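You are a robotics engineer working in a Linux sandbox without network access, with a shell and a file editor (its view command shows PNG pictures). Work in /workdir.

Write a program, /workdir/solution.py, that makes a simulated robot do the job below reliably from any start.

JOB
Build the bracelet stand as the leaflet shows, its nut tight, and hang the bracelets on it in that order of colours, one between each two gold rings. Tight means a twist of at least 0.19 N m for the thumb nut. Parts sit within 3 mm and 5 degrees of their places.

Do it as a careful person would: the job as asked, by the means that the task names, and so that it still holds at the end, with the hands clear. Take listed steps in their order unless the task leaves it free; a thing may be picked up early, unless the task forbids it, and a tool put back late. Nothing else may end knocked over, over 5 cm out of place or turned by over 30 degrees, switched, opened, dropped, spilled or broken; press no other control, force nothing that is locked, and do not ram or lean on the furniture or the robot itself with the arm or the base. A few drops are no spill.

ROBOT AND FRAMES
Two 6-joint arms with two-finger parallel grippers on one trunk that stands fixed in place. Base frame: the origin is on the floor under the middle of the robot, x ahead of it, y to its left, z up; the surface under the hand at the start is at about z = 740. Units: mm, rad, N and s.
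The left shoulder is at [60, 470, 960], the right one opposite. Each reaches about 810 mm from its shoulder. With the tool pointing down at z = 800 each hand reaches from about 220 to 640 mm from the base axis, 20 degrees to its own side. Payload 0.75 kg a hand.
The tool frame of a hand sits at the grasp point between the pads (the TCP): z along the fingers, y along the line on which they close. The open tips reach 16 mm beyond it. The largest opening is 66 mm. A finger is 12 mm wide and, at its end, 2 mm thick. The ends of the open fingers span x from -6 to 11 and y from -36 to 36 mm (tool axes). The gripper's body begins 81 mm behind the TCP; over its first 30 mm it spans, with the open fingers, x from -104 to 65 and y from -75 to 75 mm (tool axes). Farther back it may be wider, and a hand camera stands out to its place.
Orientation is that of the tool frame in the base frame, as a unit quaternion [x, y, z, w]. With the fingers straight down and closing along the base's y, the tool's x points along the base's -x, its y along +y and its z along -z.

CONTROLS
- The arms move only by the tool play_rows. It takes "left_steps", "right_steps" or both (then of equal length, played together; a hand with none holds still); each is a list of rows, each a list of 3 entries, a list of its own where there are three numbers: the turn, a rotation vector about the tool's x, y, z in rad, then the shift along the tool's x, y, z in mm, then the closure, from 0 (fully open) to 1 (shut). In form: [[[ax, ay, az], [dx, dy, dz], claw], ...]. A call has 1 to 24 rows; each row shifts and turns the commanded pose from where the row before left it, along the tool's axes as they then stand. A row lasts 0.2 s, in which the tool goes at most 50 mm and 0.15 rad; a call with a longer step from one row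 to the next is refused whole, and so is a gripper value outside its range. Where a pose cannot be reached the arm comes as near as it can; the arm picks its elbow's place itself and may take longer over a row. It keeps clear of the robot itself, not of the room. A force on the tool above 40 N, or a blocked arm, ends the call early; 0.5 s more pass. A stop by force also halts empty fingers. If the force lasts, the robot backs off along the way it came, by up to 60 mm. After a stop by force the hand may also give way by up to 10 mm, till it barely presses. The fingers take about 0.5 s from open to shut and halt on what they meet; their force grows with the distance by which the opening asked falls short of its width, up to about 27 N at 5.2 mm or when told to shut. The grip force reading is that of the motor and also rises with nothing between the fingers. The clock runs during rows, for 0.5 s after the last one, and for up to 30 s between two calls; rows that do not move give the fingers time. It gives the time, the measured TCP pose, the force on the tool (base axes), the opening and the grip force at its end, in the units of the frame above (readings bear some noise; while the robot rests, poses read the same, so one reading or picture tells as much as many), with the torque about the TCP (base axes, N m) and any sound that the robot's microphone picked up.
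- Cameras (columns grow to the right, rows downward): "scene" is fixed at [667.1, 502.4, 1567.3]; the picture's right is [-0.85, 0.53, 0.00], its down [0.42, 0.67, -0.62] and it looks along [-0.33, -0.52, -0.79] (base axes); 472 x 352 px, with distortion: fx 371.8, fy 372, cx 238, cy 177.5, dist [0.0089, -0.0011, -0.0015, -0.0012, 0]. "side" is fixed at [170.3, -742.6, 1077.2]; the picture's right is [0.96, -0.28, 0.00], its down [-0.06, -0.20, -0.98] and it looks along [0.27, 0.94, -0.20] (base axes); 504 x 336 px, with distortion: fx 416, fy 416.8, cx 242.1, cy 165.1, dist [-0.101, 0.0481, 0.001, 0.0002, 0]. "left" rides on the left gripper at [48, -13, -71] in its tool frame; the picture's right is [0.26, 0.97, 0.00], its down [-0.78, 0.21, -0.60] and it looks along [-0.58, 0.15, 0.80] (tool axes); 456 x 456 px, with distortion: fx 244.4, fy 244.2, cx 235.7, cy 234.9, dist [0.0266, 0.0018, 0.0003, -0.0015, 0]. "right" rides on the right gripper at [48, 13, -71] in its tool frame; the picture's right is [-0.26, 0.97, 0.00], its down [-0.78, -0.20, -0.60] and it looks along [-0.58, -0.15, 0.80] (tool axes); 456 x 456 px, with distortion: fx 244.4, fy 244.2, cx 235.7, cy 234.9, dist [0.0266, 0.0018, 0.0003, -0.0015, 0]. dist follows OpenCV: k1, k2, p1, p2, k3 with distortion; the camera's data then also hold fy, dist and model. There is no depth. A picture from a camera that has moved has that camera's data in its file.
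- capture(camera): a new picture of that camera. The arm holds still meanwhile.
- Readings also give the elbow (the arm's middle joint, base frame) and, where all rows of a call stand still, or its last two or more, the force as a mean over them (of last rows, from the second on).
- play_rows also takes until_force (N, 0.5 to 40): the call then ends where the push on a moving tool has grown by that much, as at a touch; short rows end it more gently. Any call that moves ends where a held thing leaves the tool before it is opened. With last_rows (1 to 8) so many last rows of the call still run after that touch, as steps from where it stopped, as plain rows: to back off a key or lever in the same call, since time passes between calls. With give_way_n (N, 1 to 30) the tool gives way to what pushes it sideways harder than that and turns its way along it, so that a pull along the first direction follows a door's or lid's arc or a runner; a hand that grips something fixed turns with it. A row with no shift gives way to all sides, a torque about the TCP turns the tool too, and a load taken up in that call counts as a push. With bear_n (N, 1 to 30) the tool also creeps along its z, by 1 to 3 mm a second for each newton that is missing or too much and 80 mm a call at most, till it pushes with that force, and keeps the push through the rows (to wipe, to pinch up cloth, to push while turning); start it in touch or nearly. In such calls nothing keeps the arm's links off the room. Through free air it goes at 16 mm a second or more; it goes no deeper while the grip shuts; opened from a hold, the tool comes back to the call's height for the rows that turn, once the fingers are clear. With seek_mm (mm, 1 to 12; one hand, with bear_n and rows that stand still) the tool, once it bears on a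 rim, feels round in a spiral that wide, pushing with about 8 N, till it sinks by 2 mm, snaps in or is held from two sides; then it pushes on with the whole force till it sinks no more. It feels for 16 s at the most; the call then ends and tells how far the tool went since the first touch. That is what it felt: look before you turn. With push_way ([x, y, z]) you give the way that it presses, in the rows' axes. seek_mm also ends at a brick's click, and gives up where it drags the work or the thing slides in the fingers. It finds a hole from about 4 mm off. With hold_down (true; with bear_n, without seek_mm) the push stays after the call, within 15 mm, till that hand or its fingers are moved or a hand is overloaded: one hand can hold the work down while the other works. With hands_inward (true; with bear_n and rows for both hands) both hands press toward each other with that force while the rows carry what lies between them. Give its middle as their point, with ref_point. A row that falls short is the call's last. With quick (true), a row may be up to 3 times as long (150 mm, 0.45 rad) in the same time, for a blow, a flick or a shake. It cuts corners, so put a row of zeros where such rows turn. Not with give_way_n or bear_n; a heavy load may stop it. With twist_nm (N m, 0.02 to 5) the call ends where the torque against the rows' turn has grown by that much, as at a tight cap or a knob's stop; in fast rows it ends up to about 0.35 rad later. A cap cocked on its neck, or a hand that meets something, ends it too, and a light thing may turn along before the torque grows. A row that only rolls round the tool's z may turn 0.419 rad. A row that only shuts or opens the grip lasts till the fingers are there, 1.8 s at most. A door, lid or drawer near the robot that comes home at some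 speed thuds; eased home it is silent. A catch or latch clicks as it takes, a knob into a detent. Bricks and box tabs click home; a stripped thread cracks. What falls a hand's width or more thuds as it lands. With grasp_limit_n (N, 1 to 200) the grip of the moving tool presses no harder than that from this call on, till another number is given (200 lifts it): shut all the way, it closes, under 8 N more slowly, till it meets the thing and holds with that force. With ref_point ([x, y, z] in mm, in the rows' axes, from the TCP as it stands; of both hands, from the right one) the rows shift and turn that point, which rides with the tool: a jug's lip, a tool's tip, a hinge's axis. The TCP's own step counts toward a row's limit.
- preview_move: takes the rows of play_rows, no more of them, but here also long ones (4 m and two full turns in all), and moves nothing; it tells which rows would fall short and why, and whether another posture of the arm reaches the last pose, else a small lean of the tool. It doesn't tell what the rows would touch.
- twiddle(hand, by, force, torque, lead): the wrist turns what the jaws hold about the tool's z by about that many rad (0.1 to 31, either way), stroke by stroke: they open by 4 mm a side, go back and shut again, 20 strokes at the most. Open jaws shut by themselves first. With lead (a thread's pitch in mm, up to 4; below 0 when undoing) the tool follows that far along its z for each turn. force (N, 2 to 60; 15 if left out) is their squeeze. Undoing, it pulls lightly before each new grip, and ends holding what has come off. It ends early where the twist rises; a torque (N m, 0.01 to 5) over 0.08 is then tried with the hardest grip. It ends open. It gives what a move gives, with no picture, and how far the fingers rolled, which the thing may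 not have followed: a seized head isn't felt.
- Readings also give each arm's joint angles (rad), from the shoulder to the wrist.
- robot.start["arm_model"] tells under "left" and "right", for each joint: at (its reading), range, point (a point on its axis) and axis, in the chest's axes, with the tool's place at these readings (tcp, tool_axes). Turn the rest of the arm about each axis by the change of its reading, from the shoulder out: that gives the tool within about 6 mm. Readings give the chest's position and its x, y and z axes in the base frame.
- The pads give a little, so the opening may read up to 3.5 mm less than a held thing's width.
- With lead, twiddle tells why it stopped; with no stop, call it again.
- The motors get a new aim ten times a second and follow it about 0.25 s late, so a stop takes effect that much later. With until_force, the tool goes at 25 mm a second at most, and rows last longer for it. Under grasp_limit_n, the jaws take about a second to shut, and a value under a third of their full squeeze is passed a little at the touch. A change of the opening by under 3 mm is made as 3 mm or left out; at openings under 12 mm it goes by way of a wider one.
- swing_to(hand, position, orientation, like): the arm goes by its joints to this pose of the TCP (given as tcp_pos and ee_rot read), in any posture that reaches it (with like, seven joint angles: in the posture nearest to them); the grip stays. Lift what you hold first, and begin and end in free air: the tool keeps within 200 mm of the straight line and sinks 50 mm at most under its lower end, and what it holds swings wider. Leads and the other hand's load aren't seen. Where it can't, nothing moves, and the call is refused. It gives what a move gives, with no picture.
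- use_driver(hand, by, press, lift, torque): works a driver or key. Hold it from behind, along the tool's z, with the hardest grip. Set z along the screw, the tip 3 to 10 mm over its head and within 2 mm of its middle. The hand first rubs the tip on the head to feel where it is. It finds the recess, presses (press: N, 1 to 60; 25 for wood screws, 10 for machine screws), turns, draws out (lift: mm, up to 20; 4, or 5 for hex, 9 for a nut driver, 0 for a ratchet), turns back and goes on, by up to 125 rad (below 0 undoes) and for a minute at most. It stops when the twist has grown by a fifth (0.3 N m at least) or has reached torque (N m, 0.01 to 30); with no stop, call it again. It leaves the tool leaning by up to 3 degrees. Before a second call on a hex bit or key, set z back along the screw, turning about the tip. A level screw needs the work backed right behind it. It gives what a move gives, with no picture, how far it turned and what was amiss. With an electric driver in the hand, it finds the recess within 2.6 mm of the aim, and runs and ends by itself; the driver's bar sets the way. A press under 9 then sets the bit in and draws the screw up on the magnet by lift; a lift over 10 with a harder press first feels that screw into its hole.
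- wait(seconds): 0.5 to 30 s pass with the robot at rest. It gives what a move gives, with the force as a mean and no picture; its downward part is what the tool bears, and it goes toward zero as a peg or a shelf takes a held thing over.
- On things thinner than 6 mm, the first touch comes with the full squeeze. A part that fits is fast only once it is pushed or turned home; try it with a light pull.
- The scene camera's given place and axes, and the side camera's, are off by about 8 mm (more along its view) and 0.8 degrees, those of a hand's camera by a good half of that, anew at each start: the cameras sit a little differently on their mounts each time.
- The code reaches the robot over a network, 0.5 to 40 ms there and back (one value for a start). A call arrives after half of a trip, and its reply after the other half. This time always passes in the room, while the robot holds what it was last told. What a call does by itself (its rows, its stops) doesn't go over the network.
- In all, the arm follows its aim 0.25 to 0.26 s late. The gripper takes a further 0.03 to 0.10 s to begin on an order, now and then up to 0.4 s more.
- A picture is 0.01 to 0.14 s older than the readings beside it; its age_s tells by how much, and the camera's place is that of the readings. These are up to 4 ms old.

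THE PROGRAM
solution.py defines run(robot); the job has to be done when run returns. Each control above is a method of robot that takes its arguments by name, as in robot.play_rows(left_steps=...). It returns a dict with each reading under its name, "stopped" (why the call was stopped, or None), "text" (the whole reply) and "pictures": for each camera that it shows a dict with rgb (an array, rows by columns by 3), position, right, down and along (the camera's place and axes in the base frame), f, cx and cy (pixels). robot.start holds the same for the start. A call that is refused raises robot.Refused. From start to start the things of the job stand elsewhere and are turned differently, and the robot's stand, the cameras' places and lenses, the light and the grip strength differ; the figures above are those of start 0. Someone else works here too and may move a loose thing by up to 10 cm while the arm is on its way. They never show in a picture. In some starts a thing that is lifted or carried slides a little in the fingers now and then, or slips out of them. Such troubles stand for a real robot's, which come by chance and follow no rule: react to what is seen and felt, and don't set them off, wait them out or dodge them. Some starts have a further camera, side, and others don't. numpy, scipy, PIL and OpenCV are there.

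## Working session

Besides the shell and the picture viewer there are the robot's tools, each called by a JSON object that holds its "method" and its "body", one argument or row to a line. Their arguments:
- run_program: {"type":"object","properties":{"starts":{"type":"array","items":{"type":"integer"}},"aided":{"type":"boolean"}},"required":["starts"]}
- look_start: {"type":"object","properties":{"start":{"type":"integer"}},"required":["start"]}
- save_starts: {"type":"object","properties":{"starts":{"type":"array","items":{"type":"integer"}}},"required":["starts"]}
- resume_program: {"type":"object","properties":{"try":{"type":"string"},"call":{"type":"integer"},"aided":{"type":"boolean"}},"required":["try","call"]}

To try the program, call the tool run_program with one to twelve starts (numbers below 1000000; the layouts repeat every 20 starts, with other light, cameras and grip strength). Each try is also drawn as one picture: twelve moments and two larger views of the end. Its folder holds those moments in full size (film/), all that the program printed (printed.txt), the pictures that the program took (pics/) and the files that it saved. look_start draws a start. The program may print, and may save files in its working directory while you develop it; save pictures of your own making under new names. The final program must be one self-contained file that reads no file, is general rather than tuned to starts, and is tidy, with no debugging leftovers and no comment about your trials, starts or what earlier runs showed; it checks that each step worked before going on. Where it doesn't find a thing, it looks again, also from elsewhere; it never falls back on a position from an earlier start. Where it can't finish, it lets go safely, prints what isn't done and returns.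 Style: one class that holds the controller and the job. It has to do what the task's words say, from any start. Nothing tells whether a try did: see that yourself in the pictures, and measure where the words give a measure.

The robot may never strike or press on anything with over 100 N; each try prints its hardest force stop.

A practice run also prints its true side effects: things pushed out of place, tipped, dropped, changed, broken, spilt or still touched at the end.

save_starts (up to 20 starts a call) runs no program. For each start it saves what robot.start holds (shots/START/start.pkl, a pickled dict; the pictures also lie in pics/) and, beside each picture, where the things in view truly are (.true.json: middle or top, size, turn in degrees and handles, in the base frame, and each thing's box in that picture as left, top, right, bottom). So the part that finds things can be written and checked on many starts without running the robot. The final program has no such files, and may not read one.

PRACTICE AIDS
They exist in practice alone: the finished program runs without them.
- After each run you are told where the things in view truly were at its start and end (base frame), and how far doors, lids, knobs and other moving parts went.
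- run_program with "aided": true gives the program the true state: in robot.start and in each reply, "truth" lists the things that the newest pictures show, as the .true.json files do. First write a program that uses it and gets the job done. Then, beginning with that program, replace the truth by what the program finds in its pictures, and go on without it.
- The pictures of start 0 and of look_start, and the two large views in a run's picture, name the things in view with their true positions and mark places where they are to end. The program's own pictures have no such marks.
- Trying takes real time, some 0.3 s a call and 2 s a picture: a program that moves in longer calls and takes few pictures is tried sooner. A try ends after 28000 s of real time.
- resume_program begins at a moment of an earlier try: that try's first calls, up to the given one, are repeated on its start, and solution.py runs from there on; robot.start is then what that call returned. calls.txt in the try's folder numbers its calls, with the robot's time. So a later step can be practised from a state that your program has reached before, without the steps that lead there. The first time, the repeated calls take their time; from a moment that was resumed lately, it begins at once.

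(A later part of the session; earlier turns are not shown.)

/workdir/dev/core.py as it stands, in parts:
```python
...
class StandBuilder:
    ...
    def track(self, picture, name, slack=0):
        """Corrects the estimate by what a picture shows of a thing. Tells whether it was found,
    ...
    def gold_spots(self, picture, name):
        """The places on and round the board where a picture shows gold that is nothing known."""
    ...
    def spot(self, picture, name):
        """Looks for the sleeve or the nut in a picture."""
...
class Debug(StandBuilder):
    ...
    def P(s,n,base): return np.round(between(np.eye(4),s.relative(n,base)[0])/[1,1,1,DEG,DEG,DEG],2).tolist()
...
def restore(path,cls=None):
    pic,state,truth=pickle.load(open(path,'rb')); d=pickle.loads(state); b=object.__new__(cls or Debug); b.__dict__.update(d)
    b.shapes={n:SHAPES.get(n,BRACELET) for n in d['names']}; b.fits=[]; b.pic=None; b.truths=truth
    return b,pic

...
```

```bash
cd /workdir; cat src/c_core.py
```

```text
# ---------------------------------------------------------------- the job

# How far each joint rests from its aim (mrad): a steady part and its growth with the weight's
# torque, then the play that friction leaves to either side, and its growth.
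JOINT_LAG = np.array([(0, 0, 2.2, 0), (-9, 2.2, 2.9, 1.4), (-1, 0, 3, 1.0),
                      (0, 0, 2.2, 0), (1, 0, 2.7, 0), (0, 0, 2, 0)]) / 1000
JOINT_LEVERS = np.array([600, 600, 450, 100, 200, 80])
NEUTRAL = np.array([0, 0, 0, 0, 0.6, 0])
SWAY = np.diag([1.2e-3, 1.2e-3, 1.5e-3, 2.5e-3, 2.5e-3, 2.5e-3]) ** 2
STRAIN = np.diag([2e-3, 2e-3, 3e-3, 8e-3, 8e-3, 6e-3]) ** 2


class Mishap(Exception):
    """Something did not go as planned."""


class StandBuilder:
    """Holds the controller and the job."""

    def __init__(self, robot):
        self.robot, self.reading = robot, robot.start
        self.random = np.random.default_rng(1)
        self.value, self.parent, self.slot, self.shapes = {}, {}, {}, {}
        self.covariance = np.zeros((0, 0))
        self.aim, self.opening, self.lag, self.lag_doubt = {}, {}, {}, {}
        self.touching = dict.fromkeys(HANDS, False)
        for hand in HANDS:
            self.aim[hand], self.opening[hand] = self.read_pose(hand), WIDEST
            self.lag[hand] = JOINT_LAG.copy()
            self.lag_doubt[hand] = np.tile(np.diag([3e-3, 5e-4, 1e-3, 3e-4]) ** 2, (6, 1, 1))
            self.add(hand + ' zero', np.zeros(6), np.diag(np.array([1.5, 1.5, 1.5, 3, 2.5, 2.5]) * DEG) ** 2)
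            self.add(hand + ' sag', np.zeros(6), np.diag(np.array([.01, .2, .3, 1, 1, 1]) * DEG) ** 2)
            self.add(hand + ' sway', np.zeros(6), SWAY)
            mount = inverse(self.read_pose(hand)) @ camera_pose(robot.start['pictures'][hand])
            self.add(hand + ' camera', mount, spread(4.5, 0.35), hand)
        self.add('scene camera', camera_pose(robot.start['pictures']['scene']), spread((8, 8, 14), 0.8))

    # ------------------------------------------------------------ where things are
    # One Kalman filter holds the errors of both arms' joints, the cameras' mounts and the pose of
    # every part, each in the axes of what carries it.

    def add(self, name, value, covariance, parent=None, thing=None):
        if name not in self.slot:
            self.slot[name] = slice(len(self.covariance), len(self.covariance) + 6)
            self.covariance = np.pad(self.covariance, (0, 6))
        slot = self.slot[name]
        self.covariance[slot], self.covariance[:, slot] = 0, 0
        self.covariance[slot, slot] = covariance
        self.value[name], self.parent[name] = value, parent
        if thing:
            self.shapes[name] = thing

    def read_pose(self, hand):
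        return pose(self.reading[hand + '_tcp_pos'],
                    Rotation.from_quat(self.reading[hand + '_ee_rot']).as_matrix())

    def read_joints(self, hand):
        return np.delete(self.reading[hand + '_joint angles'], 2) * JOINT_SIGNS[hand]

    def width(self, hand):
        return self.reading[hand + '_gripper_width']

    def joint_error(self, hand, q):
        return (self.value[hand + ' zero'] + self.value[hand + ' sway']
                + self.value[hand + ' sag'] * weight_torques(hand, q))

    def joints(self, hand):
        """The true joint angles, as far as they are known."""
        q = self.read_joints(hand)
        return q + self.joint_error(hand, q)

    def where(self, name):
        """The pose of a hand, a camera or a part in the base frame."""
        if name is None:
            return np.eye(4)
        if name in HANDS:
            return chain(name, self.joints(name))[0]
        return self.where(self.parent[name]) @ self.value[name]

    def sensitivity(self, name):
        """How the state moves a thing, as twists in the base frame."""
        if name in self.parent:
            twists = self.sensitivity(self.parent[name])
            twists[:, self.slot[name]] += adjoint(self.where(name))
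            return twists
        twists = np.zeros((6, len(self.covariance)))
        if name in HANDS:
            q = self.joints(name)
            _, axes, points = chain(name, q)
            screws = np.c_[np.cross(points, axes), axes].T
            twists[:, self.slot[name + ' zero']] = twists[:, self.slot[name + ' sway']] = screws
            twists[:, self.slot[name + ' sag']] = screws * weight_torques(name, q)
        return twists

    def relative(self, name, base):
        """The pose of a thing in the axes of base, and how the state moves it in its own axes."""
        at = self.where(name)
        return (inverse(self.where(base)) @ at,
                adjoint(inverse(at)) @ (self.sensitivity(name) - self.sensitivity(base)))

    def doubt(self, name, base):
        rows = self.relative(name, base)[1]
        return rows @ self.covariance @ rows.T

    def attach(self, name, parent):
        """From now on the thing moves with the parent."""
        step = np.eye(len(self.covariance))
        self.value[name], step[self.slot[name]] = self.relative(name, parent)
        self.covariance, self.parent[name] = step @ self.covariance @ step.T, parent

    def loosen(self, name, covariance):
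        self.covariance[self.slot[name], self.slot[name]] += covariance

    def update(self, rows, information, gradient):
        shared = self.covariance @ rows.T
        gain = shared @ np.linalg.inv(np.eye(6) + information @ rows @ shared)
        self.covariance -= gain @ information @ shared.T
        self.covariance = (self.covariance + self.covariance.T) / 2
        change = gain @ gradient
        for name, slot in self.slot.items():
            value = self.value[name]
            self.value[name] = value + change[slot] if value.ndim == 1 else value @ motion(change[slot])

    def declare(self, name, base, at, covariance):
        """Takes in that a thing must be at a pose in the axes of base."""
        now, rows = self.relative(name, base)
        information = np.linalg.inv(covariance)
        self.update(rows, information, information @ between(now, at))

    def held(self, hand):
        return [name for name in self.shapes if self.parent[name] == hand]

    def arm(self, hand, q=None, opening=None):
        """The shapes of an arm with their poses: two fingers, the palm, the forearm."""
        tool, axes, points = chain(hand, self.joints(hand) if q is None else q)
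        half = (self.width(hand) if opening is None else opening) / 2
        forearm = pose(points[2], np.c_[np.cross(axes[2], axes[3]), axes[2], axes[3]])
        return [(FINGERS[sign], tool @ pose((0, sign * half, 0))) for sign in (1, -1)] + [
            (PALMS[hand], tool), (LINK, forearm)]

    # ------------------------------------------------------------ seeing

    def screen(self, name, camera, margin=0.3):
        """The solids that may hide a thing from a camera, grown a little where they are others."""
        placed = [(thing, self.where(other), -0.35 if other == name else margin)
                  for other, thing in self.shapes.items()]
        for hand in HANDS:
            own = hand == self.parent[camera]
            placed += [(thing, at, 0.7 if own else 2.) for thing, at in self.arm(hand)[:2 if own else 4]]
        return gather(placed)

    def visible_contour(self, picture, name, at, solids):
        """The contour points of a thing that the picture shows, if its pose in the camera is at."""
        points, tangents, line = contour(picture, self.shapes[name], inverse(at)[:3, 3], 5)
        keep = np.flatnonzero(in_view(picture, apply(at, points)))
        camera = self.where(picture['camera'])
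        own = inverse(at) @ inverse(camera)
        keep = keep[~hidden(camera[:3, 3], apply(inverse(own), points[keep]), solids)]
        return points[keep], tangents[keep], line[keep]

    def fit(self, picture, name, slack):
        """Fits a thing to a picture, allowing for it to have moved by the slack."""
        camera = picture['camera']
        prior, rows = self.relative(name, camera)
        points, tangents, line = self.visible_contour(picture, name, prior, self.screen(name, camera))
        if len(points) < 15:
            return None
        covariance = rows @ self.covariance @ rows.T + slack + spread(0.5, 0.1)
        fits = []
        some = self.random.permutation(len(points))[:250]
        rough = rough_fits(picture, prior, covariance, points[some], tangents[some], self.random)
        for start in (prior, rough):
            own = self.value[name]
            self.value[name] = own @ inverse(prior) @ start
            seen = self.visible_contour(picture, name, start, self.screen(name, camera))
            self.value[name] = own
            if len(seen[0]) >= 15:
                fits.append(fine_fit(picture, start, prior, covariance, *seen))
        return max(fits, key=lambda fit: fit.share - 0.03 * (fit is not fits[0]))

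    def track(self, picture, name, slack=0):
        """Corrects the estimate by what a picture shows of a thing. Tells whether it was found,
        or None where it is not in view."""
        fit = self.fit(picture, name, slack)
        self.note_fit(picture, name, fit)
        if fit and fit.share > 0.42:
            self.take_in(picture, name, fit, slack)
        return fit and bool(fit.share > 0.42)

    def take_in(self, picture, name, fit, slack=0):
        """Updates the estimate by a fit. If the fit surprises, the thing has moved by its slack."""
        rows = self.relative(name, picture['camera'])[1]
        covariance = rows @ self.covariance @ rows.T
        damping = np.linalg.inv(np.eye(6) + fit.information @ range_doubt(fit.pose, fit.centre))
        fit.information, fit.gradient = damping @ fit.information, damping @ fit.gradient
        fit.surprise = self.surprise(fit, covariance) - self.surprise(fit, covariance + slack)
        if fit.surprise > 12:
            self.loosen(name, slack)
        self.update(rows, fit.information, fit.gradient)

    @staticmethod
    def surprise(fit, covariance):
        """Twice the negative log likelihood of a fit under a prior, but for a constant."""
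        blend = np.eye(6) + fit.information @ covariance
        return np.linalg.slogdet(blend)[1] - fit.gradient @ covariance @ np.linalg.solve(blend, fit.gradient)

    def note_fit(self, picture, name, fit):
        pass

    def find_fingers(self, picture):
        """Tells from the fingers' edges how the camera sits on its hand."""
        hand = self.parent[picture['camera']]
        prior, rows = self.relative(hand, picture['camera'])
        covariance = rows @ self.covariance @ rows.T
        thing = SimpleNamespace(rods=[], beads=[], edges=np.concatenate(
            [FINGERS[sign].edges + (0, sign * self.width(hand) / 2, 0) for sign in (1, -1)]))
        points, tangents, line = contour(picture, thing, inverse(prior)[:3, 3], 6)
        keep = in_view(picture, apply(prior, points), 20)
        points, tangents, line = points[keep], tangents[keep], line[keep]
        fits = [fine_fit(picture, rough_fits(picture, prior, covariance, points, tangents, self.random),
                         prior, covariance, points, tangents, line) for _ in range(3)]
        fit = max(fits, key=lambda fit: fit.share)
        self.note_fit(picture, 'fingers', fit)
        if fit.share > 0.6:
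            self.update(rows, fit.information / 2, fit.gradient / 2)
        return fit.share > 0.6

    def capture(self, camera):
        return dict(self.robot.capture(camera=camera)['pictures'][camera], camera=camera + ' camera')

    def look(self, hand, *names, slack=1.):
        """Takes a picture and tracks the board, the foot and the parts named, which may have moved
        by about slack (mm). Tells for each whether it was found."""
        picture = self.capture(hand)
        self.track(picture, 'board')
        self.track(picture, 'foot', spread((1.5, 1.5, 0.01), (0.01, 0.01, 1)))
        return {name: self.track(picture, name, spread(slack, slack * 80 / self.shapes[name].size))
                for name in names}

    # ------------------------------------------------------------ moving

    def play(self, hand, rows, **options):
        before = self.read_joints(hand)
        self.reading = self.robot.play_rows(**{hand + '_steps': rows}, **options)
        kept = 0.95 * np.exp(-norm(self.read_joints(hand) - before) / 0.5)
        slot = self.slot[hand + ' sway']
        self.value[hand + ' sway'] *= kept
        self.covariance[slot] *= kept
        self.covariance[:, slot] *= kept
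        self.loosen(hand + ' sway', SWAY * (1 - kept ** 2))
        self.loosen(hand + ' zero', SWAY * (1 - kept ** 2) * 0.02)
        if self.reading['stopped']:
            self.aim[hand] = self.read_pose(hand)
            raise Mishap(self.reading['stopped'])

    def shake_up(self, hand):
        """Allows for the joints' giving way under a push."""
        self.loosen(hand + ' sway', STRAIN)

    def lag_terms(self, hand, q, way):
        torque = weight_torques(hand, q)
        return np.c_[np.ones(6), torque, -way, -way * abs(torque)]

    def follow(self, hand, path, free=True, **options):
        """Leads an arm along a path of true joint angles, aiming past the joints' sag and play.

        After a move in free air, it learns from where the arm came to rest."""
        q = start = self.read_joints(hand)
        aimed = joint_angles(hand, self.aim[hand], q)
        steady, back = ((self.lag_terms(hand, q, np.full(6, way)) * self.lag[hand]).sum(1) for way in (0, -1))
        way = np.zeros(6) if aimed is None else np.clip((steady + aimed - q) / (back - steady), -1, 1)
        rows, closure, aim = [], 1 - self.opening[hand] / WIDEST, self.aim[hand]
        for true in path:
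            last, q = q, true - self.joint_error(hand, true)
            way = np.clip(way + (q - last) / 0.0015, -1, 1)
            terms = self.lag_terms(hand, q, way)
            aimed = q - (terms * self.lag[hand]).sum(1)
            goal = chain(hand, aimed)[0]
            step = between(aim, goal)
            for left in range(int(max(norm(step[:3]) / 48, norm(step[3:]) / 0.145)) + 1, 0, -1):
                step = between(aim, goal) / left
                rows.append([step[3:].round(4).tolist(), step[:3].round(1).tolist(), closure])
                aim = aim @ motion(rows[-1][1] + rows[-1][0])
        rows += [[[0, 0, 0], [0, 0, 0], closure]] * 2
        for first in range(0, len(rows), 24):
            self.play(hand, rows[first:first + 24], **options)
        self.aim[hand] = aim
        error = self.read_joints(hand) - q
        if free and abs(error).max() < 0.06:
            self.learn_lag(hand, terms, error, abs(way) == 1, norm(q - start))
        if self.touching[hand] or not free:
            self.shake_up(hand)
        self.touching[hand] = not free
        return error

    def learn_lag(self, hand, terms, error, slid, distance):
        doubt = self.lag_doubt[hand]
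        doubt[:, 0, 0] += 0.003 ** 2 * min(distance, 1) + 0.0004 ** 2
        shared = np.einsum('jab,jb->ja', doubt, terms)
        gain = shared * (slid / ((shared * terms).sum(1) + 0.0022 ** 2))[:, None]
        self.lag[hand] += gain * error[:, None]
        doubt -= gain[:, :, None] * shared[:, None, :]

    @staticmethod
    def eased(steps):
        """Shares of a way that start and end gently, none more than 1 / steps from the last."""
        count = int(np.ceil(steps * 1.3)) + 1
        speed = np.minimum(np.sin(np.pi * (np.arange(count) + 0.5) / count), 0.6)
        return np.cumsum(speed) / speed.sum()

    def straight(self, hand, start, goal, q, step=10.):
        """The joint path on which the tool goes straight from one pose to another, or None."""
        way, path = between(start, goal), []
        for share in self.eased(max(norm(way[:3]), 250 * norm(way[3:])) / step):
            last, q = q, joint_angles(hand, start @ motion(way * share), q)
            if q is None or abs(q - last).max() > 0.5:
                return None
            path.append(q)
        return path

    def move(self, hand, *goals, step=10., **options):
        """Moves the tool on straight lines through poses."""
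        path, start = [self.joints(hand)], self.where(hand)
        for goal in goals:
            leg = self.straight(hand, start, goal, path[-1], step)
            if leg is None:
                raise Mishap('a place is out of reach')
            path, start = path + leg, goal
        return self.follow(hand, path[1:], **options)

    def trace(self, hand, tools, **options):
        """Moves the tool through poses that lie close together, one to a row."""
        path = [self.joints(hand)]
        for tool in tools:
            path.append(joint_angles(hand, tool, path[-1]))
            if path[-1] is None:
                raise Mishap('a place is out of reach')
        return self.follow(hand, path[1:], **options)

    def set_opening(self, hand, opening, **options):
        self.opening[hand] = opening
        self.play(hand, [[[0, 0, 0], [0, 0, 0], 1 - opening / WIDEST]] * 3, **options)

    def obstacles(self, hand, but=(), postures=(None,)):
        """The solids that an arm and its load have to keep clear of, with the other arm as it
        stands or in the given postures."""
        other = OTHER[hand]
        placed = [(thing, self.where(name), 0) for name, thing in self.shapes.items()
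                  if self.parent[name] not in HANDS and name not in but]
        for q in postures:
            parts = self.arm(other, q)
            placed += [(thing, at, 3) for thing, at in parts]
            placed += [(self.shapes[name], parts[2][1] @ self.value[name], 0)
                       for name in self.held(other) if name not in but]
        return gather(placed + [(SURROUNDINGS, self.where('board'), 0), (TRUNK, np.eye(4), 0)])

    def gaps(self, hand, q, solids, opening=None):
        """How far each finger, the palm and the forearm keep from the solids, at the joint angles q."""
        return np.array([gap(apply(at, thing.points), solids) for thing, at in self.arm(hand, q, opening)])

    def room(self, hand, q, solids):
        """How far an arm at the joint angles q, with its load, keeps from the solids."""
        loads = [gap(apply(chain(hand, q)[0] @ self.value[name], self.shapes[name].points), solids)
                 for name in self.held(hand)]
        return min(loads + list(self.gaps(hand, q, solids)))

    def posture(self, hand, tool):
        return joint_angles(hand, tool, NEUTRAL)

    def route(self, hand, nodes, solids, margin):
        """The shortest free way in joint space from the first posture to the second, by way of others."""
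        rooms = [self.room(hand, q, solids) for q in nodes[:2]]
        lengths = norm((np.array(nodes)[:, None] - nodes) * JOINT_LEVERS, axis=2)
        costs, checked = lengths + 60, set()

        def clear(a, b):
            for share in self.random.permutation(np.linspace(0, 1, int(lengths[a, b] / 18) + 2)):
                ends = [rooms[k] - 2 + 0.1 * lengths[a, b] * far
                        for k, far in ((a, share), (b, 1 - share)) if k < 2]
                if self.room(hand, nodes[a] + share * (nodes[b] - nodes[a]), solids) < min([margin] + ends):
                    return False
            return True

        while True:
            previous = dijkstra(costs, indices=1, return_predecessors=True)[1]
            if previous[0] < 0:
                return None
            legs = [(0, previous[0])]
            while legs[-1][1] != 1:
                legs.append((legs[-1][1], previous[legs[-1][1]]))
            blocked = next((leg for leg in legs if leg not in checked and not clear(*leg)), None)
            if blocked is None:
                return [nodes[a] + share * (nodes[b] - nodes[a]) for a, b in legs
                        for share in self.eased(lengths[a, b] / 38)]
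            checked.update(legs[:legs.index(blocked)])
            costs[blocked] = costs[blocked[::-1]] = np.inf

    def travel(self, hand, goal):
        """Takes the tool to a pose through free air, round what is in the way."""
        solids, ends = self.obstacles(hand), (self.where(hand), goal)
        nodes = [self.joints(hand), self.posture(hand, goal)]
        if nodes[1] is None:
            raise Mishap('a place is out of reach')
        stops = [raised(end @ pose((0, 0, -back)), up) for end in ends
                 for back, up in ((50, 0), (0, 50), (70, 70), (160, 40), (60, 160), (160, 160))]
        stops += [pose((x, y * SIDE[hand], z), tool_axes(-20 * SIDE[hand], 35)) for x, y, z in
                  ((330, 330, 1080), (350, 160, 1090), (480, 280, 1080), (300, 200, 950))]
        for margin in (16, 14, 10, 6):
            postures = (self.posture(hand, stop) for stop in stops)
            nodes += [q for q in postures if q is not None and self.room(hand, q, solids) > margin]
            path = self.route(hand, nodes, solids, margin)
            if path:
                return self.follow(hand, path)
            stops = [end @ motion(self.random.normal(size=6) * (size, size, size, .2, .2, .2))
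                     for end in ends for size in np.linspace(20, 120, 20)]
        raise Mishap('there is no free way')

    def park(self, hand):
        self.travel(hand, pose((300, 340 * SIDE[hand], 1060), tool_axes(-20 * SIDE[hand], 25)))

    def viewpoint(self, hand, target, heading, dip, distance, but=(), others=()):
        """A free tool pose from which the hand's camera sees the target points, if there is one.

        The line of sight should run toward heading and down by dip, in degrees. The other hand may
        go on to the poses others, of which the first is the one to be watched."""
        other, mount = OTHER[hand], self.value[hand + ' camera']
        postures = [self.posture(other, tool) for tool in others] + [self.joints(other)]
        solids = self.obstacles(hand, postures=postures)
        screen = [(thing, self.where(name), -1.) for name, thing in self.shapes.items() if name not in but]
        screen += [(thing, at, 0) for thing, at in self.arm(other, postures[0])[2:]]
        picture, centre = self.robot.start['pictures'][hand], np.mean(target, axis=0)
        options = product((0, -12, 12, -25, 25, -45, 45), (0, 10, -10, 22), (1, 1.2, 1.45, 1.8),
                          (8, 16, 24, 46, 58), (0, -20, 20))
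        for dh, dd, far, off, sideways in sorted(options, key=lambda o: (
                abs(o[0]) + abs(o[1]) + 50 * o[2] + abs(o[4]) / 2 + abs(o[3] - 16) / 8)):
            sight = tool_axes(heading + dh, 90 - dip - dd)
            axes = sight @ turn(-sideways * DEG, 0, 0) @ turn(0, off * DEG, 0)
            eye = centre - sight[:, 2] * distance * far
            tool = pose(eye - axes @ mount[:3, 3], axes)
            q = self.posture(hand, tool)
            if q is None or abs(q[4]) < 0.15 or stretch(hand, tool) > 596 \
                    or not in_view(picture, apply(inverse(tool @ mount), target), 15).all():
                continue
            fingers = [(thing, at, 4) for thing, at in self.arm(hand, q)[:2]]
            if not hidden(eye, target, gather(screen + fingers)).any() and self.room(hand, q, solids) > 18:
                return tool
        return None

    def view(self, hand, target, heading, dip, distance, *names, slack=1., others=()):
        """Goes and looks at points from a direction."""
        if not self.held(hand) and self.opening[hand] < WIDEST:
            self.set_opening(hand, WIDEST)
        tool = self.viewpoint(hand, np.reshape(target, (-1, 3)), heading, dip, distance, names, others)
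        if tool is None:
            return dict.fromkeys(names)
        self.travel(hand, tool)
        return self.look(hand, *names, slack=slack)
```

```bash
cd /workdir; cat src/d_hands.py src/e_find.py; cat dev/debug.py dev/x_all.py dev/x_sv.py dev/b.sh dev/pv.py
```

```text
    # ------------------------------------------------------------ taking and placing

    def tool_for(self, name, at):
        """The tool pose that brings a held part to a pose."""
        return at @ inverse(self.value[name])

    def ease(self, hand, tools, opening, solids):
        """Rates tool poses by the room and the reach that they leave: below 6 they are of no use."""
        worst = np.inf
        for tool in tools:
            q = self.posture(hand, tool)
            if q is None:
                return -np.inf
            worst = min(worst, 606 - stretch(hand, tool), 6 + 60 * abs(q[4]),
                        *self.gaps(hand, q, solids, opening) * (2.2, 2.2, 1, 1))
        return worst

    def reach(self, hand, name, grip, opening):
        """Brings the open fingers round a part; grip is the tool's pose in the part's axes."""
        def ready(distance):
            return self.where(name) @ grip @ pose((0, 0, -distance))

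        self.set_opening(hand, opening)
        self.travel(hand, ready(55))
        if self.look(hand, name, slack=3)[name] is False:
            raise Mishap(f'the {name} is not where it was')
        self.move(hand, ready(55), ready(26))
        self.look(hand, name)
        self.move(hand, ready(20), ready(0), step=5)
        for _ in range(3):
            self.look(hand, name)
            if norm(between(self.where(hand), ready(0))[:3]) < 1.5:
                break
            self.move(hand, ready(0), step=3)

    def grip(self, hand, name, width):
        """Shuts the fingers on a part and checks that they hold it."""
        self.set_opening(hand, 0)
        if not width - 5 < self.width(hand) < width + 2:
            raise Mishap(f'the fingers missed the {name}')
        self.shake_up(hand)
        self.touching[hand] = True
        self.attach(name, hand)
        self.loosen(name, spread(1, 160 / self.shapes[name].size))
        self.look(hand, name)

    def release(self, hand, name, onto, opening):
        self.attach(name, onto)
        self.set_opening(hand, opening)
        self.shake_up(hand)
        self.loosen(name, spread(1.5, 160 / self.shapes[name].size))

    def withdraw(self, hand, distance=45):
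        self.move(hand, self.where(hand) @ pose((0, 0, -distance)), step=8)

    def watch(self, *names, slack=0.5):
        """Looks with both hands."""
        return [self.look(hand, *names, slack=slack) for hand in HANDS]

    def insert(self, hand, name, base, mouth):
        """Feels a held part into its mate with light, circling touches. At the pose mouth, in the
        axes of the mate, the two just meet."""
        def above(height, aside=(0, 0)):
            return self.tool_for(name, self.where(base) @ pose((*aside, height)) @ mouth)

        def offset():
            self.watch(*[part for part in (base, name) if part != 'foot'])
            return self.relative(name, base)[0][:3, 3] - mouth[:3, 3]

        for attempt in range(10):
            for _ in range(4):
                self.move(hand, above(8), step=4, free=not self.touching[hand])
                offset()
                self.move(hand, above(3.5), step=3)
                if norm(offset()[:2]) < 1.3:
                    break
            self.say('HOVER', name, self.P(name, base))
            aside = self.random.normal(size=2) * 0.1 * attempt
            spiral = [above(2.5 - 0.4 * k, aside + 0.12 * k * turn(0, 0, 0.9 * k)[0, :2]) for k in range(17)]
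            self.trace(hand, spiral + [above(-5, aside)], free=False)
            sunk = offset()[2] < -2.2
            self.say('PECK', name, self.P(name, base), sunk)
            if sunk:
                return
        raise Mishap(f'the {name} does not go in')

    # ------------------------------------------------------------ finding

    def discover(self, picture, name, parent, guesses, covariance, least):
        """Tries a thing at each guessed pose and keeps the best fit, if its share is above least."""
        fits = []
        for guess in guesses:
            self.add(name, guess, covariance, parent, SHAPES[name])
            fits.append((guess, self.fit(picture, name, 0)))
        self.dbg = sorted([(round(f.share * f.count ** 0.3,2),round(f.share,2),round(f.count),g[:3,3].round().tolist()) for g,f in fits if f])[::-1]
        fits = [(guess, fit) for guess, fit in fits if fit and fit.share > least]
        self.shapes.pop(name, None)
        if fits:
            guess, fit = max(fits, key=lambda pair: pair[1].share * pair[1].count ** 0.3)
            self.add(name, guess, covariance, parent, SHAPES[name])
            self.take_in(picture, name, fit)
        return bool(fits)

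    def find_board(self, picture):
        guesses = [pose((x, y, 740 - TABLE)) for x in range(390, 600, 50) for y in range(-60, 160, 50)]
        if not self.discover(picture, 'board', None, guesses, spread((35, 35, 2), (0.05, 0.05, 3)), 0.55):
            return False
        for name, place in ON_BOARD.items():
            self.add(name, pose(place), spread((1, 1, 0.2), (0.3, 0.3, 1)), 'board', SHAPES[name])
        return True

    def gold_spots(self, picture, name):
        """The places on and round the board where a picture shows gold that is nothing known."""
        x, y = np.mgrid[-200:220:3., -420:420:3.]
        camera = self.where(picture['camera'])
        places = apply(self.where('board'), np.stack([x, y, np.where(board_edge(x, y) < 0, 12, 0)], -1))
        seen = apply(inverse(camera), places)
        gold = pick(goldness(picture).astype(np.float32), project(picture, seen)) * in_view(picture, seen)
        some = gold > 0.1
        solids = self.screen(name, picture['camera'], margin=3)
        gold[some] *= ~hidden(camera[:3, 3], places[some], solids)
        gold[abs(board_edge(x, y)) < 7] *= 0.5
        gold = cv2.GaussianBlur(gold, (0, 0), 3.5)
        peaks = np.argwhere((gold == cv2.dilate(gold, np.ones((9, 9)))) & (gold > 0.12))
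        return [(x[i, j], y[i, j]) for i, j in sorted(peaks, key=lambda ij: -gold[tuple(ij)])[:4]]

    def spot(self, picture, name):
        """Looks for the sleeve or the nut in a picture."""
        self.shapes.pop(name, None)
        guesses = []
        for x, y in self.gold_spots(picture, name):
            beyond = board_edge(x, y)
            outward = np.array([board_edge(x + 1, y) - beyond, board_edge(x, y + 1) - beyond, 0])
            rests = [pose((x, y, 8))] * int(beyond < 8) + [pose((x, y, 8 + TABLE))] * int(beyond > 8)
            if -6 < beyond < 24:
                rests.append(pose((x, y, 4), turn(*np.cross(UP, unit(outward)) * 28 * DEG)))
            guesses += [rest @ spun(yaw) for rest in rests for yaw in (range(0, 90, 18) if name == 'sleeve' else [0])]
        return self.discover(picture, name, 'board', guesses, spread((5, 5, 1.5), (4, 4, 7)), 0.5)

# ---- development only
import pickle, time, traceback, os
np.set_printoptions(linewidth=200,suppress=True,precision=1)
def overlay(b,picture,fits):
    im=picture['rgb'].copy(); im=cv2.resize(im,None,fx=2,fy=2,interpolation=cv2.INTER_CUBIC); y=14
    for name,fit in fits:
        if name!='fingers' and name in b.shapes:
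            at=b.relative(name,picture['camera'])[0]
            P=b.visible_contour(picture,name,at,b.screen(name,picture['camera']))[0]
            for u in project(picture,apply(at,P))*2+.5: cv2.circle(im,(int(round(u[0])),int(round(u[1]))),1,(0,255,0) if fit and fit.share>.42 else (255,0,0),-1)
        if fit: cv2.putText(im,'%s %.2f n%d s%.0f'%(name,fit.share,fit.count,getattr(fit,'surprise',0)),(4,y),0,.55,(255,255,0),1); y+=18
    return im
class Counted:
    def __init__(s,robot): s.r=robot; s.start=robot.start; s.calls=0; s.Refused=robot.Refused
    def __getattr__(s,n):
        def f(**k):
            s.calls+=1; return getattr(s.r,n)(**k)
        return f
def resume(robot,path):
    d=pickle.load(open(path,'rb')); st=d.pop('start'); d=pickle.loads(d['state']); b=object.__new__(Debug); b.__dict__.update(d)
    b.shapes={n:SHAPES.get(n,BRACELET) for n in d['names']}; b.fits=[]; b.pic=None; b.moves=[]; b.t0=time.process_time()
    b.robot=Counted(robot); b.robot.start=st; b.robot.calls=d['calls']
    print('resumed at',d['calls'],b.reading['clock'],robot.start.get('clock')); return b
class Debug(StandBuilder):
    def mark(s,name):
        s.flush(); s.calls=s.robot.calls; s.say('MARK',name,'call',s.calls); pickle.dump({'state':s.state(),'start':s.robot.start},open(name+'.mark','wb'))
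    def __init__(s,robot):
        if hasattr(robot,'Refused'): robot=Counted(robot)
        s.n=0; s.fits=[]; s.pic=None; s.truth={}; s.moves=[]; s.t0=time.process_time(); s.keep=True
        super().__init__(robot)
        for o in robot.start.get('truth',[]): s.truth[o['name']]=o
    def say(s,*a): print('[%6.1f]'%s.reading['clock'],*a); s.note(*a)
    def note(s,*a): print('[%6.1f]'%s.reading['clock'],*a,file=open('log.txt','a'))
    def note_fit(s,picture,name,fit): s.fits.append((name,fit))
    def state(s): return pickle.dumps({k:v for k,v in s.__dict__.items() if k not in('robot','fits','pic','moves','shapes','reading')}|{'names':list(s.shapes),'reading':{k:v for k,v in s.reading.items() if k!='pictures'}})
    def flush(s):
        if s.pic is not None:
            cv2.imwrite('o%03d.jpg'%s.n,overlay(s,s.pic,s.fits)[...,::-1])
            s.note('  pic',s.n,s.pic['camera'][:5],' '.join('%s:%.2f/%d/%.0f'%(n,f.share,f.count,getattr(f,'surprise',0)) for n,f in s.fits if f))
        s.pic=None; s.fits=[]
    def capture(s,camera):
        s.flush(); r=s.robot.capture(camera=camera); s.n+=1
        s.pic=dict(r['pictures'][camera],camera=camera+' camera'); s.truths=r.get('truth') or []
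        for o in s.truths: s.truth[o['name']]=o
        if s.keep: pickle.dump((dict(s.pic),s.state(),s.truths),open('p%03d.pkl'%s.n,'wb'))
        return s.pic
    def look(s,hand,*a,**k):
        r=super().look(hand,*a,**k); s.flush(); return r
    def play(s,hand,rows,**o):
        s.flush()
        try: super().play(hand,rows,**o)
        finally:
            t=s.reading['text']
            for line in t.split('\n'):
                if not line.startswith(('left','right','clock','chest')): s.say('  TEXT',line)
    def follow(s,hand,path,**o):
        e=super().follow(hand,path,**o); q=s.read_joints(hand); d=chain(hand,q)[0][:3,3]-chain(hand,q-e)[0][:3,3]
        s.moves.append((hand,q,e,o)); s.note('  move',hand[0],len(path),s.where(hand)[:3,3].round(),'e',(e*1000).round(),d,'F',s.reading[hand+'_force']); return e
    def P(s,n,base): return np.round(between(np.eye(4),s.relative(n,base)[0])/[1,1,1,DEG,DEG,DEG],2).tolist()
    def cheat(s):
        B=np.array(s.truth['bracelet board']['centre']); s.add('board',pose((B[0],B[1],752)),spread((3,3,1),(.1,.1,.5)),None,SHAPES['board'])
        for n,p in ON_BOARD.items(): s.add(n,pose(p),spread((1,1,.2),(.3,.3,1)),'board',SHAPES[n])
        for n,t in (('sleeve','square sleeve'),('nut','thumb nut')):
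            o=s.truth[t]; s.add(n,inverse(s.where('board'))@pose(o['centre'],turn(0,0,o['yaw']*DEG)),spread((2,2,.5),(1,1,3)),'board',SHAPES[n])
        for n,y in zip(('blue','red','green','yellow','purple','orange'),SLOTS): s.add(n,pose((RACK_X,y,40)),spread((1.5,1,1),(3,8,2)),'board',BRACELET)
    def show(s,*names,base='board'):
        for n in names: s.say(n,'in',base,np.round(between(np.eye(4),s.relative(n,base)[0])/[1,1,1,DEG,DEG,DEG],2).tolist(),'sd',np.round(np.sqrt(np.diag(s.doubt(n,base)))/[1,1,1,DEG,DEG,DEG],2).tolist())
def restore(path,cls=None):
    pic,state,truth=pickle.load(open(path,'rb')); d=pickle.loads(state); b=object.__new__(cls or Debug); b.__dict__.update(d)
    b.shapes={n:SHAPES.get(n,BRACELET) for n in d['names']}; b.fits=[]; b.pic=None; b.truths=truth
    return b,pic

def begin(robot):
    b=Debug(robot)
    for h in HANDS: b.find_fingers(dict(robot.start['pictures'][h],camera=h+' camera'))
    b.capture('scene'); b.pic=None
    b.cheat(); return b
def trial(b,job):
    try: job(b)
    except Exception as e: print('FAILED',repr(e),[f.name+':'+str(f.lineno) for f in traceback.extract_tb(e.__traceback__)])
    b.flush(); pickle.dump(b.moves,open('moves.pkl','wb')); print('cpu',time.process_time()-b.t0)
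def survey(b):
    B=b.where('board')
    for h in HANDS: b.look(h)
    for h in HANDS:
        b.view(h,apply(B,[(20,100*SIDE[h],20)]),-35*SIDE[h],55,290)
        b.view(h,apply(B,[(60,30*SIDE[h],20)]),-45*SIDE[h],35,220)
        b.park(h)
def run(robot): trial(begin(robot),job)
def post(b):
    b.reach('right','post',pinching((2,2,62),45,62),45)
    b.grip('right','post',25)
    b.move('right',raised(b.where('right'),45),step=5)
    b.look('right','post')
    hover=lambda z:b.tool_for('post',raised(b.where('foot'),z))
    b.travel('right',hover(25))
    b.view('left',apply(b.where('foot'),corners(10,10,(0.5,40))),-45,30,140,'post',others=[hover(0),hover(-20)])
    b.look('right','post')
    b.insert('right','post','foot',np.eye(4))
    b.move('right',hover(-HOLE_DEPTH-1),step=3,free=False); b.watch('post'); b.show('post',base='foot')
    b.release('right','post','foot',45); b.declare('post','foot',pose((0,0,-HOLE_DEPTH)),spread((.4,.4,.1),2)); b.watch('post'); b.show('post',base='foot')
    b.withdraw('right'); b.watch('post'); b.show('post',base='foot')
    b.park('right'); b.mark('post')
def sleeve(b):
    S=b.where('sleeve'); solids=b.obstacles('left',but=('sleeve',),postures=())
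    G=[spun(90*k)@pinching((0,0,1),0,52) for k in range(4)]
    E=[b.ease('left',[S@g,S@g@pose((0,0,-55))],52,solids) for g in G]; b.say(E)
    k=int(np.argmax(E))
    b.reach('left','sleeve',G[k],52)
    b.grip('left','sleeve',32); b.say('width',b.width('left'))
    b.move('left',raised(b.where('left'),45),step=5); b.look('left','sleeve'); b.show('sleeve',base='left')
    at=lambda z:pose((0,0,z))@spun(-90*k)
    hover=lambda z:b.tool_for('sleeve',b.where('post')@at(z))
    b.travel('left',hover(STUD_TOP+30))
    b.view('right',apply(b.where('post'),corners(16,16,(115,165))),80,10,140,'post','sleeve',others=[hover(z) for z in (142,180,100,60,27)])
    b.watch('post','sleeve'); b.show('sleeve',base='post')
    b.move('left',hover(STUD_TOP+10),step=5); b.watch('post','sleeve'); b.move('left',hover(STUD_TOP-15),step=5); b.watch('post','sleeve')
    b.insert('left','sleeve','post',at(SHAFT_TOP+8))
    for z in (110,70,40,HOLE_DEPTH+7):
        b.move('left',hover(z),step=5,free=False); b.watch('post','sleeve'); b.say(z,b.P('sleeve','post'),b.P('post','foot'))
    b.release('left','sleeve','post',50); b.watch('post','sleeve');b.say(z,b.P('sleeve','post'),b.P('post','foot'))
    b.withdraw('left'); b.watch('post','sleeve');b.say(z,b.P('sleeve','post'),b.P('post','foot'))
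    b.park('right'); b.mark('sleeve')
def bar(b):
    h='left'; o=OTHER[h]
    S=b.where('bar'); solids=b.obstacles(h,but=('bar',),postures=())
    g=pinching((0,39,0),0,32,90)@pose((0,0,6))
    b.reach(h,'bar',g,62)
    b.grip(h,'bar',40); b.say('width',b.width(h)); b.show('bar',base=h)
    b.move(h,raised(b.where(h),45),step=5); b.look(h,'bar',slack=3); b.show('bar',base=h)
    b.view(o,apply(b.where('bar'),[(0,0,0),(0,-100,0)]),30,35,200,'bar',slack=4); b.show('bar',base=h); b.park(o)
    hover=lambda z:b.tool_for('bar',b.where('post')@pose((0,0,z)))
    b.travel(h,hover(STUD_TOP+45))
    b.view(o,apply(b.where('post'),corners(20,17,(150,215))),20,0,150,'post','bar',slack=3,others=[hover(z) for z in (192,154)])
    b.watch('post','bar'); b.show('bar',base='post')
    b.move(h,hover(STUD_TOP+25),step=5); b.watch('post','bar'); b.show('bar',base='post')
    b.insert(h,'bar','post',pose((0,0,TENON_TOP+20)))
    for z in (175,160,SHAFT_TOP+19):
        b.move(h,hover(z),step=5,free=False); b.watch('post','bar'); b.say(z,b.P('bar','post'),b.P('post','foot'))
    b.release(h,'bar','post',62); b.watch('post','bar'); b.say(z,b.P('bar','post'),b.P('post','foot'))
    b.withdraw(h); b.watch('post','bar'); b.say(z,b.P('bar','post'),b.P('post','foot'))
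    b.park(o); b.mark('bar')
def job(b):
    survey(b); post(b); sleeve(b); bar(b); nut(b)

def nut(b):
    h='left'; o='right'
    S=b.where('nut'); solids=b.obstacles(h,but=('nut',),postures=())
    G=[spun(a)@pinching((0,0,1),0,45) for a in range(0,360,15)]
    E=[b.ease(h,[S@g,S@g@pose((0,0,-55))],44,solids) for g in G]; b.say(np.round(E))
    k=int(np.argmax(E)); g=G[k]
    b.reach(h,'nut',g,44); b.grip(h,'nut',26); b.say('width',b.width(h))
    b.move(h,raised(b.where(h),45),step=5); b.look(h,'nut'); b.show('nut',base=h)
    hover=lambda z,yaw:b.tool_for('nut',b.where('post')@pose((0,0,z))@spun(yaw-15*k))
    b.say([(a,round(b.ease(h,[hover(STUD_TOP+z,a) for z in (0,20)],44,solids),0)) for a in range(40,-140,-15)])
    b.travel(h,hover(STUD_TOP+35,0))
    b.view(o,apply(b.where('post'),corners(13,13,(177,210))),60,10,140,'post','nut',others=[hover(STUD_TOP+8,0)])
    b.watch('post','bar','nut'); b.show('nut',base='post')
    for z in (20,12,12):
        b.move(h,hover(STUD_TOP+z,0),step=4); b.watch('post','bar','nut'); b.say(z,b.P('nut','post'))
    b.mark('nuthover')
    for z in (4,0):
        b.move(h,hover(STUD_TOP+z,0),step=2,free=False); b.watch('post','bar','nut'); b.say(z,b.P('nut','post'),b.reading['left_force'])
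    b.park(o)
    for a in (-20,-40,-60,-80):
        b.move(h,hover(STUD_TOP+2,a),step=10,free=False); b.look(h,'post','bar','nut'); b.say(a,b.P('nut','post'),b.reading['left_force'],b.reading['left_moment'],b.truth['thumb nut'])
def run(robot): trial(Debug(robot),job)
def job(b):
    for h in HANDS: b.find_fingers(dict(b.robot.start['pictures'][h],camera=h+' camera'))
    b.say(b.find_board(b.capture('scene')))
    for n,y in zip(('blue','red','green','yellow','purple','orange'),SLOTS): b.add(n,pose((RACK_X,y,40)),spread((1.5,1,1),(3,8,2)),'board',BRACELET)
    for h in HANDS:
        b.look(h); b.park(h); b.look(h)
    for h,spots in (('left',((-90,230),(90,230),(110,0))),('right',((-120,0),(-90,-230),(90,-230)))):
        for x,y in spots:
            n=b.n; b.view(h,apply(b.where('board'),corners(around(x,45),around(y,60),(85,85))[::2]),-20*SIDE[h],72,220,"post"); b.say(h,x,y,b.n>n,b.where(h)[:3,3].round())
        b.park(h)
    b.view('left',apply(b.where('board'),[(240,0,100)]),-20,25,330,"post")
    b.show('board',base=None)
#!/bin/sh
# b.sh experiment.py : builds solution.py from the sources, the debug class and an experiment
cd /workdir
cat src/a_*.py src/b_*.py src/c_*.py $(ls src/[d-y]_*.py 2>/dev/null) dev/debug.py > dev/core.py
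[ -n "$1" ] && cat dev/core.py dev/$1 > solution.py
exit 0
import sys,cv2,numpy as np,glob
run=glob.glob('/workdir/runs/%s_*'%sys.argv[1])[0] if '_' not in sys.argv[1] else '/workdir/runs/'+sys.argv[1]
cols=int(sys.argv[2]); size=int(sys.argv[3]); ims=[]
for n in sys.argv[4:]:
    im=cv2.imread('%s/o%03d.jpg'%(run,int(n))); im=cv2.resize(im,(size,size),interpolation=cv2.INTER_AREA)
    cv2.putText(im,n,(size-45,size-8),0,.6,(0,255,255),2); ims.append(im)
while len(ims)%cols: ims.append(ims[0]*0)
cv2.imwrite('/workdir/v/a.png',np.vstack([np.hstack(ims[i:i+cols]) for i in range(0,len(ims),cols)]))
```

View /workdir/start0/pics/000_scene.png

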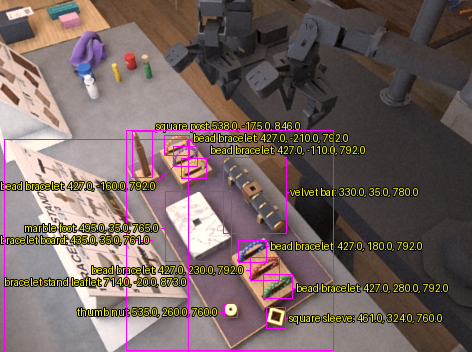

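```bash
cd /workdir; ls runs shots | head -60; ls runs/018_start3 | head -30; tail -30 runs/018_start3/printed.txt | cut -c1-250; cat shots/3/pics/*scene*true.json | head -120
```

```text
runs:
002_start1
003_start3
004_start3
004_start6
005_start3
006_start3
007_start3
008_start3
008_start6
009_start3
010_start3
011_start3
012_start3
013_start3
014_start3
015_start3
016_start3
017_start3
018_start3
019_start16
020_start16

shots:
0
1
10
11
12
13
14
15
16
17
18
19
2
3
4
5
6
7
8
9
bar.mark
calls.txt
film
film.png
log.txt
moves.pkl
o002.jpg
o003.jpg
o004.jpg
o005.jpg
o006.jpg
o007.jpg
o008.jpg
o009.jpg
o010.jpg
o011.jpg
o012.jpg
o013.jpg
o014.jpg
o015.jpg
o016.jpg
o017.jpg
o018.jpg
o019.jpg
o020.jpg
o021.jpg
o022.jpg
o023.jpg
o024.jpg
o025.jpg
[  74.1] [-inf, np.float64(9.777426465597069), np.float64(-10.011912778482952), np.float64(-3.692796187431509)]
[  91.9] width 31.3
[  95.5] sleeve in left [3.83, -0.12, 14.95, 100.04, -98.97, -43.88] sd [0.2, 0.76, 0.24, 0.28, 0.31, 0.48]
[ 114.2] sleeve in post [1.05, -0.94, 223.99, -4.52, 1.43, -88.71] sd [0.29, 0.16, 0.29, 0.29, 0.32, 0.52]
[ 129.3] HOVER sleeve [0.8, -0.23, 146.16, 0.38, -0.36, -89.38]
[ 134.2] PECK sleeve [0.05, -0.04, 137.08, -0.33, 0.04, -89.69] True
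[ 137.2] 110 [-0.24, -0.02, 109.3, 0.17, 0.58, -89.96] [-0.73, -0.24, -21.54, -0.06, 0.0, 0.15]
[ 140.9] 70 [0.65, 0.25, 67.54, -0.59, 0.09, -90.12] [-0.74, -0.02, -21.7, -0.16, -0.01, 0.17]
[ 143.9] 40 [0.22, -0.21, 40.76, 0.15, 0.01, -90.04] [-0.72, -0.16, -21.71, -0.19, -0.02, 0.24]
[ 146.1] 27.0 [-0.1, 0.03, 29.87, -0.03, -0.25, -89.91] [-0.69, -0.15, -21.76, -0.19, -0.02, 0.28]
[ 148.0] 27.0 [0.72, 0.69, 29.53, -0.09, -0.09, -88.34] [-0.18, 0.03, -21.49, -0.24, -0.05, 0.29]
[ 151.0] 27.0 [0.17, 0.55, 29.4, 0.1, 0.11, -88.42] [-0.26, -0.12, -21.5, -0.11, -0.0, 0.24]
[ 159.3] MARK sleeve call 107
[ 173.3] width 39.1
[ 173.3] bar in left [-34.69, -0.11, 9.03, -108.5, -108.51, -31.8] sd [0.46, 0.68, 0.43, 0.12, 0.23, 0.14]
[ 177.0] bar in left [-34.53, -0.19, 8.88, -108.38, -108.42, -31.93] sd [0.4, 0.58, 0.39, 0.11, 0.17, 0.14]
[ 182.9] bar in left [-34.89, -0.11, 9.21, -108.44, -108.46, -31.86] sd [0.27, 0.34, 0.28, 0.11, 0.16, 0.14]
[ 201.1] bar in post [-0.03, -2.49, 232.27, -0.66, -0.42, -0.19] sd [0.2, 0.17, 0.23, 0.08, 0.16, 0.22]
[ 203.9] bar in post [-1.26, -0.74, 206.26, 0.39, 0.41, 0.12] sd [0.19, 0.15, 0.17, 0.07, 0.14, 0.2]
[ 207.7] HOVER bar [0.19, -0.46, 196.52, 0.13, -0.16, -0.02]
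[ 212.6] PECK bar [-0.11, -0.21, 189.19, -0.22, -0.03, -0.18] True
[ 214.8] 175 [0.41, 0.25, 175.98, -0.08, -0.19, 0.02] [-0.17, 0.1, -20.74, -0.03, -0.07, 0.61]
[ 217.3] 160 [-0.15, 0.45, 161.35, 0.03, -0.31, -0.17] [-0.22, 0.14, -20.76, -0.03, -0.03, 0.63]
[ 219.2] 154.0 [-0.21, 0.18, 155.77, -0.6, 0.35, -0.16] [-0.15, 0.18, -20.69, 0.02, -0.12, 0.64]
[ 221.7] 154.0 [-0.03, -0.11, 155.84, -0.09, 0.8, -0.32] [-0.18, 0.21, -20.72, 0.04, -0.11, 0.68]
[ 224.8] 154.0 [-0.09, -0.0, 155.74, -0.13, 0.8, -0.33] [-0.2, 0.22, -20.65, 0.07, -0.13, 0.72]
[ 232.6] MARK bar call 157
[ 232.6] [-inf -inf -inf -inf -inf -inf -inf -inf -inf -inf  -9.  10.  10.  10.  -0.  -9.  -6.  -7.  -6. -10.  -6. -13. -17. -17.]
FAILED Mishap('the nut is not where it was') ['trial:1141', 'job:1206', 'nut:1214', 'reach:1002']
cpu 21.603988265999998
{"time_s": 0.0, "things": [{"name": "square post", "centre": [538.0, -175.0, 846.0], "size": [18.0, 18.0, 185.0], "yaw": -90.0, "tilt": 0, "foot_top_z": [754.0, 939.0], "box": [211, 236, 226, 278]}, {"name": "square sleeve", "centre": [521.0, 312.0, 760.0], "size": [32.0, 32.0, 16.0], "yaw": 178.0, "tilt": 0, "foot_top_z": [752.0, 768.0], "box": [369, 166, 387, 182]}, {"name": "velvet bar", "centre": [330.0, 35.0, 780.0], "size": [260.0, 40.0, 40.0], "yaw": -90.0, "tilt": 0, "foot_top_z": [760.0, 800.0], "box": [203, 139, 292, 192]}, {"name": "bead bracelet", "centre": [427.0, 230.0, 792.0], "size": [75.0, 75.0, 10.0], "yaw": -172.0, "tilt": 90, "foot_top_z": [754.0, 829.0], "box": [323, 142, 344, 169]}, {"name": "bead bracelet", "centre": [427.0, -210.0, 792.0], "size": [75.0, 75.0, 10.0], "yaw": -172.0, "tilt": 90, "foot_top_z": [754.0, 829.0], "box": [172, 221, 190, 252]}, {"name": "bead bracelet", "centre": [427.0, -110.0, 792.0], "size": [75.0, 75.0, 10.0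], "yaw": -172.0, "tilt": 90, "foot_top_z": [754.0, 829.0], "box": [211, 201, 229, 231]}, {"name": "bead bracelet", "centre": [427.0, 280.0, 792.0], "size": [75.0, 75.0, 10.0], "yaw": -172.0, "tilt": 90, "foot_top_z": [754.0, 829.0], "box": [337, 134, 358, 161]}, {"name": "bead bracelet", "centre": [427.0, 180.0, 792.0], "size": [75.0, 75.0, 10.0], "yaw": -172.0, "tilt": 90, "foot_top_z": [754.0, 829.0], "box": [307, 150, 328, 177]}, {"name": "bead bracelet", "centre": [427.0, -160.0, 792.0], "size": [75.0, 75.0, 10.0], "yaw": -172.0, "tilt": 90, "foot_top_z": [754.0, 829.0], "box": [192, 211, 210, 241]}, {"name": "thumb nut", "centre": [535.0, 260.0, 760.0], "size": [27.0, 26.0, 16.0], "yaw": 90.0, "tilt": 0, "foot_top_z": [752.0, 768.0], "box": [361, 181, 373, 191]}, {"name": "bracelet board", "centre": [435.0, 35.0, 761.0], "size": [580.0, 280.0, 42.0], "yaw": -90.0, "tilt": 0, "foot_top_z": [740.0, 782.0], "box": [143, 122, 395, 311]}, {"name": "marble foot", "centre": [495.0, 35.0, 765.0], "size": [160.0, 100.0, 26.0], "yaw": -90.0, "tilt": 0, "foot_top_z": [752.0, 778.0], "box": [248, 183, 327, 248]}, {"name": "bracelet stand leaflet", "centre": [712.0, -48.0, 873.0], "size": [420.0, 193.0, 265.0], "yaw": -84.0, "tilt": 0, "foot_top_z": [740.0, 1005.0], "box": [206, 214, 453, 355]}]}
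```

```bash
cd /workdir; dev/b.sh; cat > dev/g2.py <<'E'
import sys,glob,time
exec(open('/workdir/dev/core.py').read())
for run in sys.argv[1:]:
  for p in sorted(glob.glob('/workdir/runs/%s*/p0*.pkl'%run)):
    b,pic=restore(p)
    if 'board' not in b.shapes: continue
    b.track(pic,'board'); b.track(pic,'foot')
    T={o['name']:o for o in b.truths or []}
    t=time.time(); sp=b.gold_spots(pic,'nut'); out=[]
    for n in('sleeve','nut'):
        ok=b.spot(pic,n); out.append((n,ok,np.round(b.P(n,'board')).tolist() if ok else None,b.dbg[:2]))
    print(p[-22:],pic['camera'],[(int(a),int(c)) for a,c in sp],'%.1f'%(time.time()-t))
    for o in out: 
        if o[3]: print('     ',o)
E
python3 dev/g2.py 020
```

```text
s/020_start16/p002.pkl left camera [(100, 225), (-164, -3)] 0.3
      ('sleeve', True, [-165.0, -4.0, -4.0, -4.0, 0.0, -28.0], [(np.float64(2.07), np.float64(0.75), 29, [-164.0, -3.0, -4.0]), (np.float64(2.07), np.float64(0.75), 29, [-164.0, -3.0, -4.0])])
s/020_start16/p003.pkl left camera [(-167, 0), (103, 225)] 0.2
      ('sleeve', True, [-165.0, -2.0, -4.0, -1.0, -1.0, 61.0], [(np.float64(1.89), np.float64(0.74), 23, [-167.0, 0.0, -4.0]), (np.float64(1.78), np.float64(0.73), 20, [-167.0, 0.0, -4.0])])
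s/020_start16/p004.pkl right camera [] 0.0
s/020_start16/p005.pkl right camera [] 0.0
s/020_start16/p006.pkl left camera [(-164, -3), (100, 225)] 0.3
      ('sleeve', True, [-164.0, -3.0, -4.0, 1.0, 1.0, 61.0], [(np.float64(1.74), np.float64(0.68), 23, [-164.0, -3.0, -4.0]), (np.float64(1.71), np.float64(0.67), 23, [-164.0, -3.0, -4.0])])
      ('nut', True, [101.0, 225.0, 8.0, 0.0, -1.0, -0.0], [(np.float64(1.88), np.float64(0.86), 14, [100.0, 225.0, 8.0])])
s/020_start16/p007.pkl left camera [(100, 225)] 0.2
      ('sleeve', False, None, [(np.float64(0.6), np.float64(0.3), 10, [100.0, 225.0, 8.0]), (np.float64(0.55), np.float64(0.28), 10, [100.0, 225.0, 8.0])])
      ('nut', True, [101.0, 225.0, 8.0, -1.0, -4.0, 1.0], [(np.float64(2.05), np.float64(0.89), 16, [100.0, 225.0, 8.0])])
s/020_start16/p008.pkl right camera [(100, 225), (-164, -3)] 0.3
      ('sleeve', True, [-164.0, -3.0, -4.0, 3.0, -9.0, 61.0], [(np.float64(1.74), np.float64(0.61), 32, [-164.0, -3.0, -4.0]), (np.float64(1.72), np.float64(0.61), 31, [-164.0, -3.0, -4.0])])
s/020_start16/p009.pkl right camera [(-164, -6)] 0.1
      ('sleeve', True, [-164.0, -4.0, -4.0, 2.0, -1.0, 62.0], [(np.float64(1.82), np.float64(0.69), 25, [-164.0, -6.0, -4.0]), (np.float64(1.81), np.float64(0.69), 25, [-164.0, -6.0, -4.0])])
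s/020_start16/p010.pkl right camera [(100, 219), (217, -63)] 0.3
      ('sleeve', False, None, [(np.float64(0.95), np.float64(0.43), 14, [217.0, -63.0, -4.0]), (np.float64(0.79), np.float64(0.37), 13, [217.0, -63.0, -4.0])])
s/020_start16/p011.pkl left camera [(217, -96)] 0.2
      ('sleeve', False, None, [(np.float64(0.79), np.float64(0.38), 11, [217.0, -96.0, -4.0]), (np.float64(0.71), np.float64(0.34), 12, [217.0, -96.0, -4.0])])
      ('nut', False, None, [(np.float64(0.44), np.float64(0.28), 4, [217.0, -96.0, -4.0])])
```

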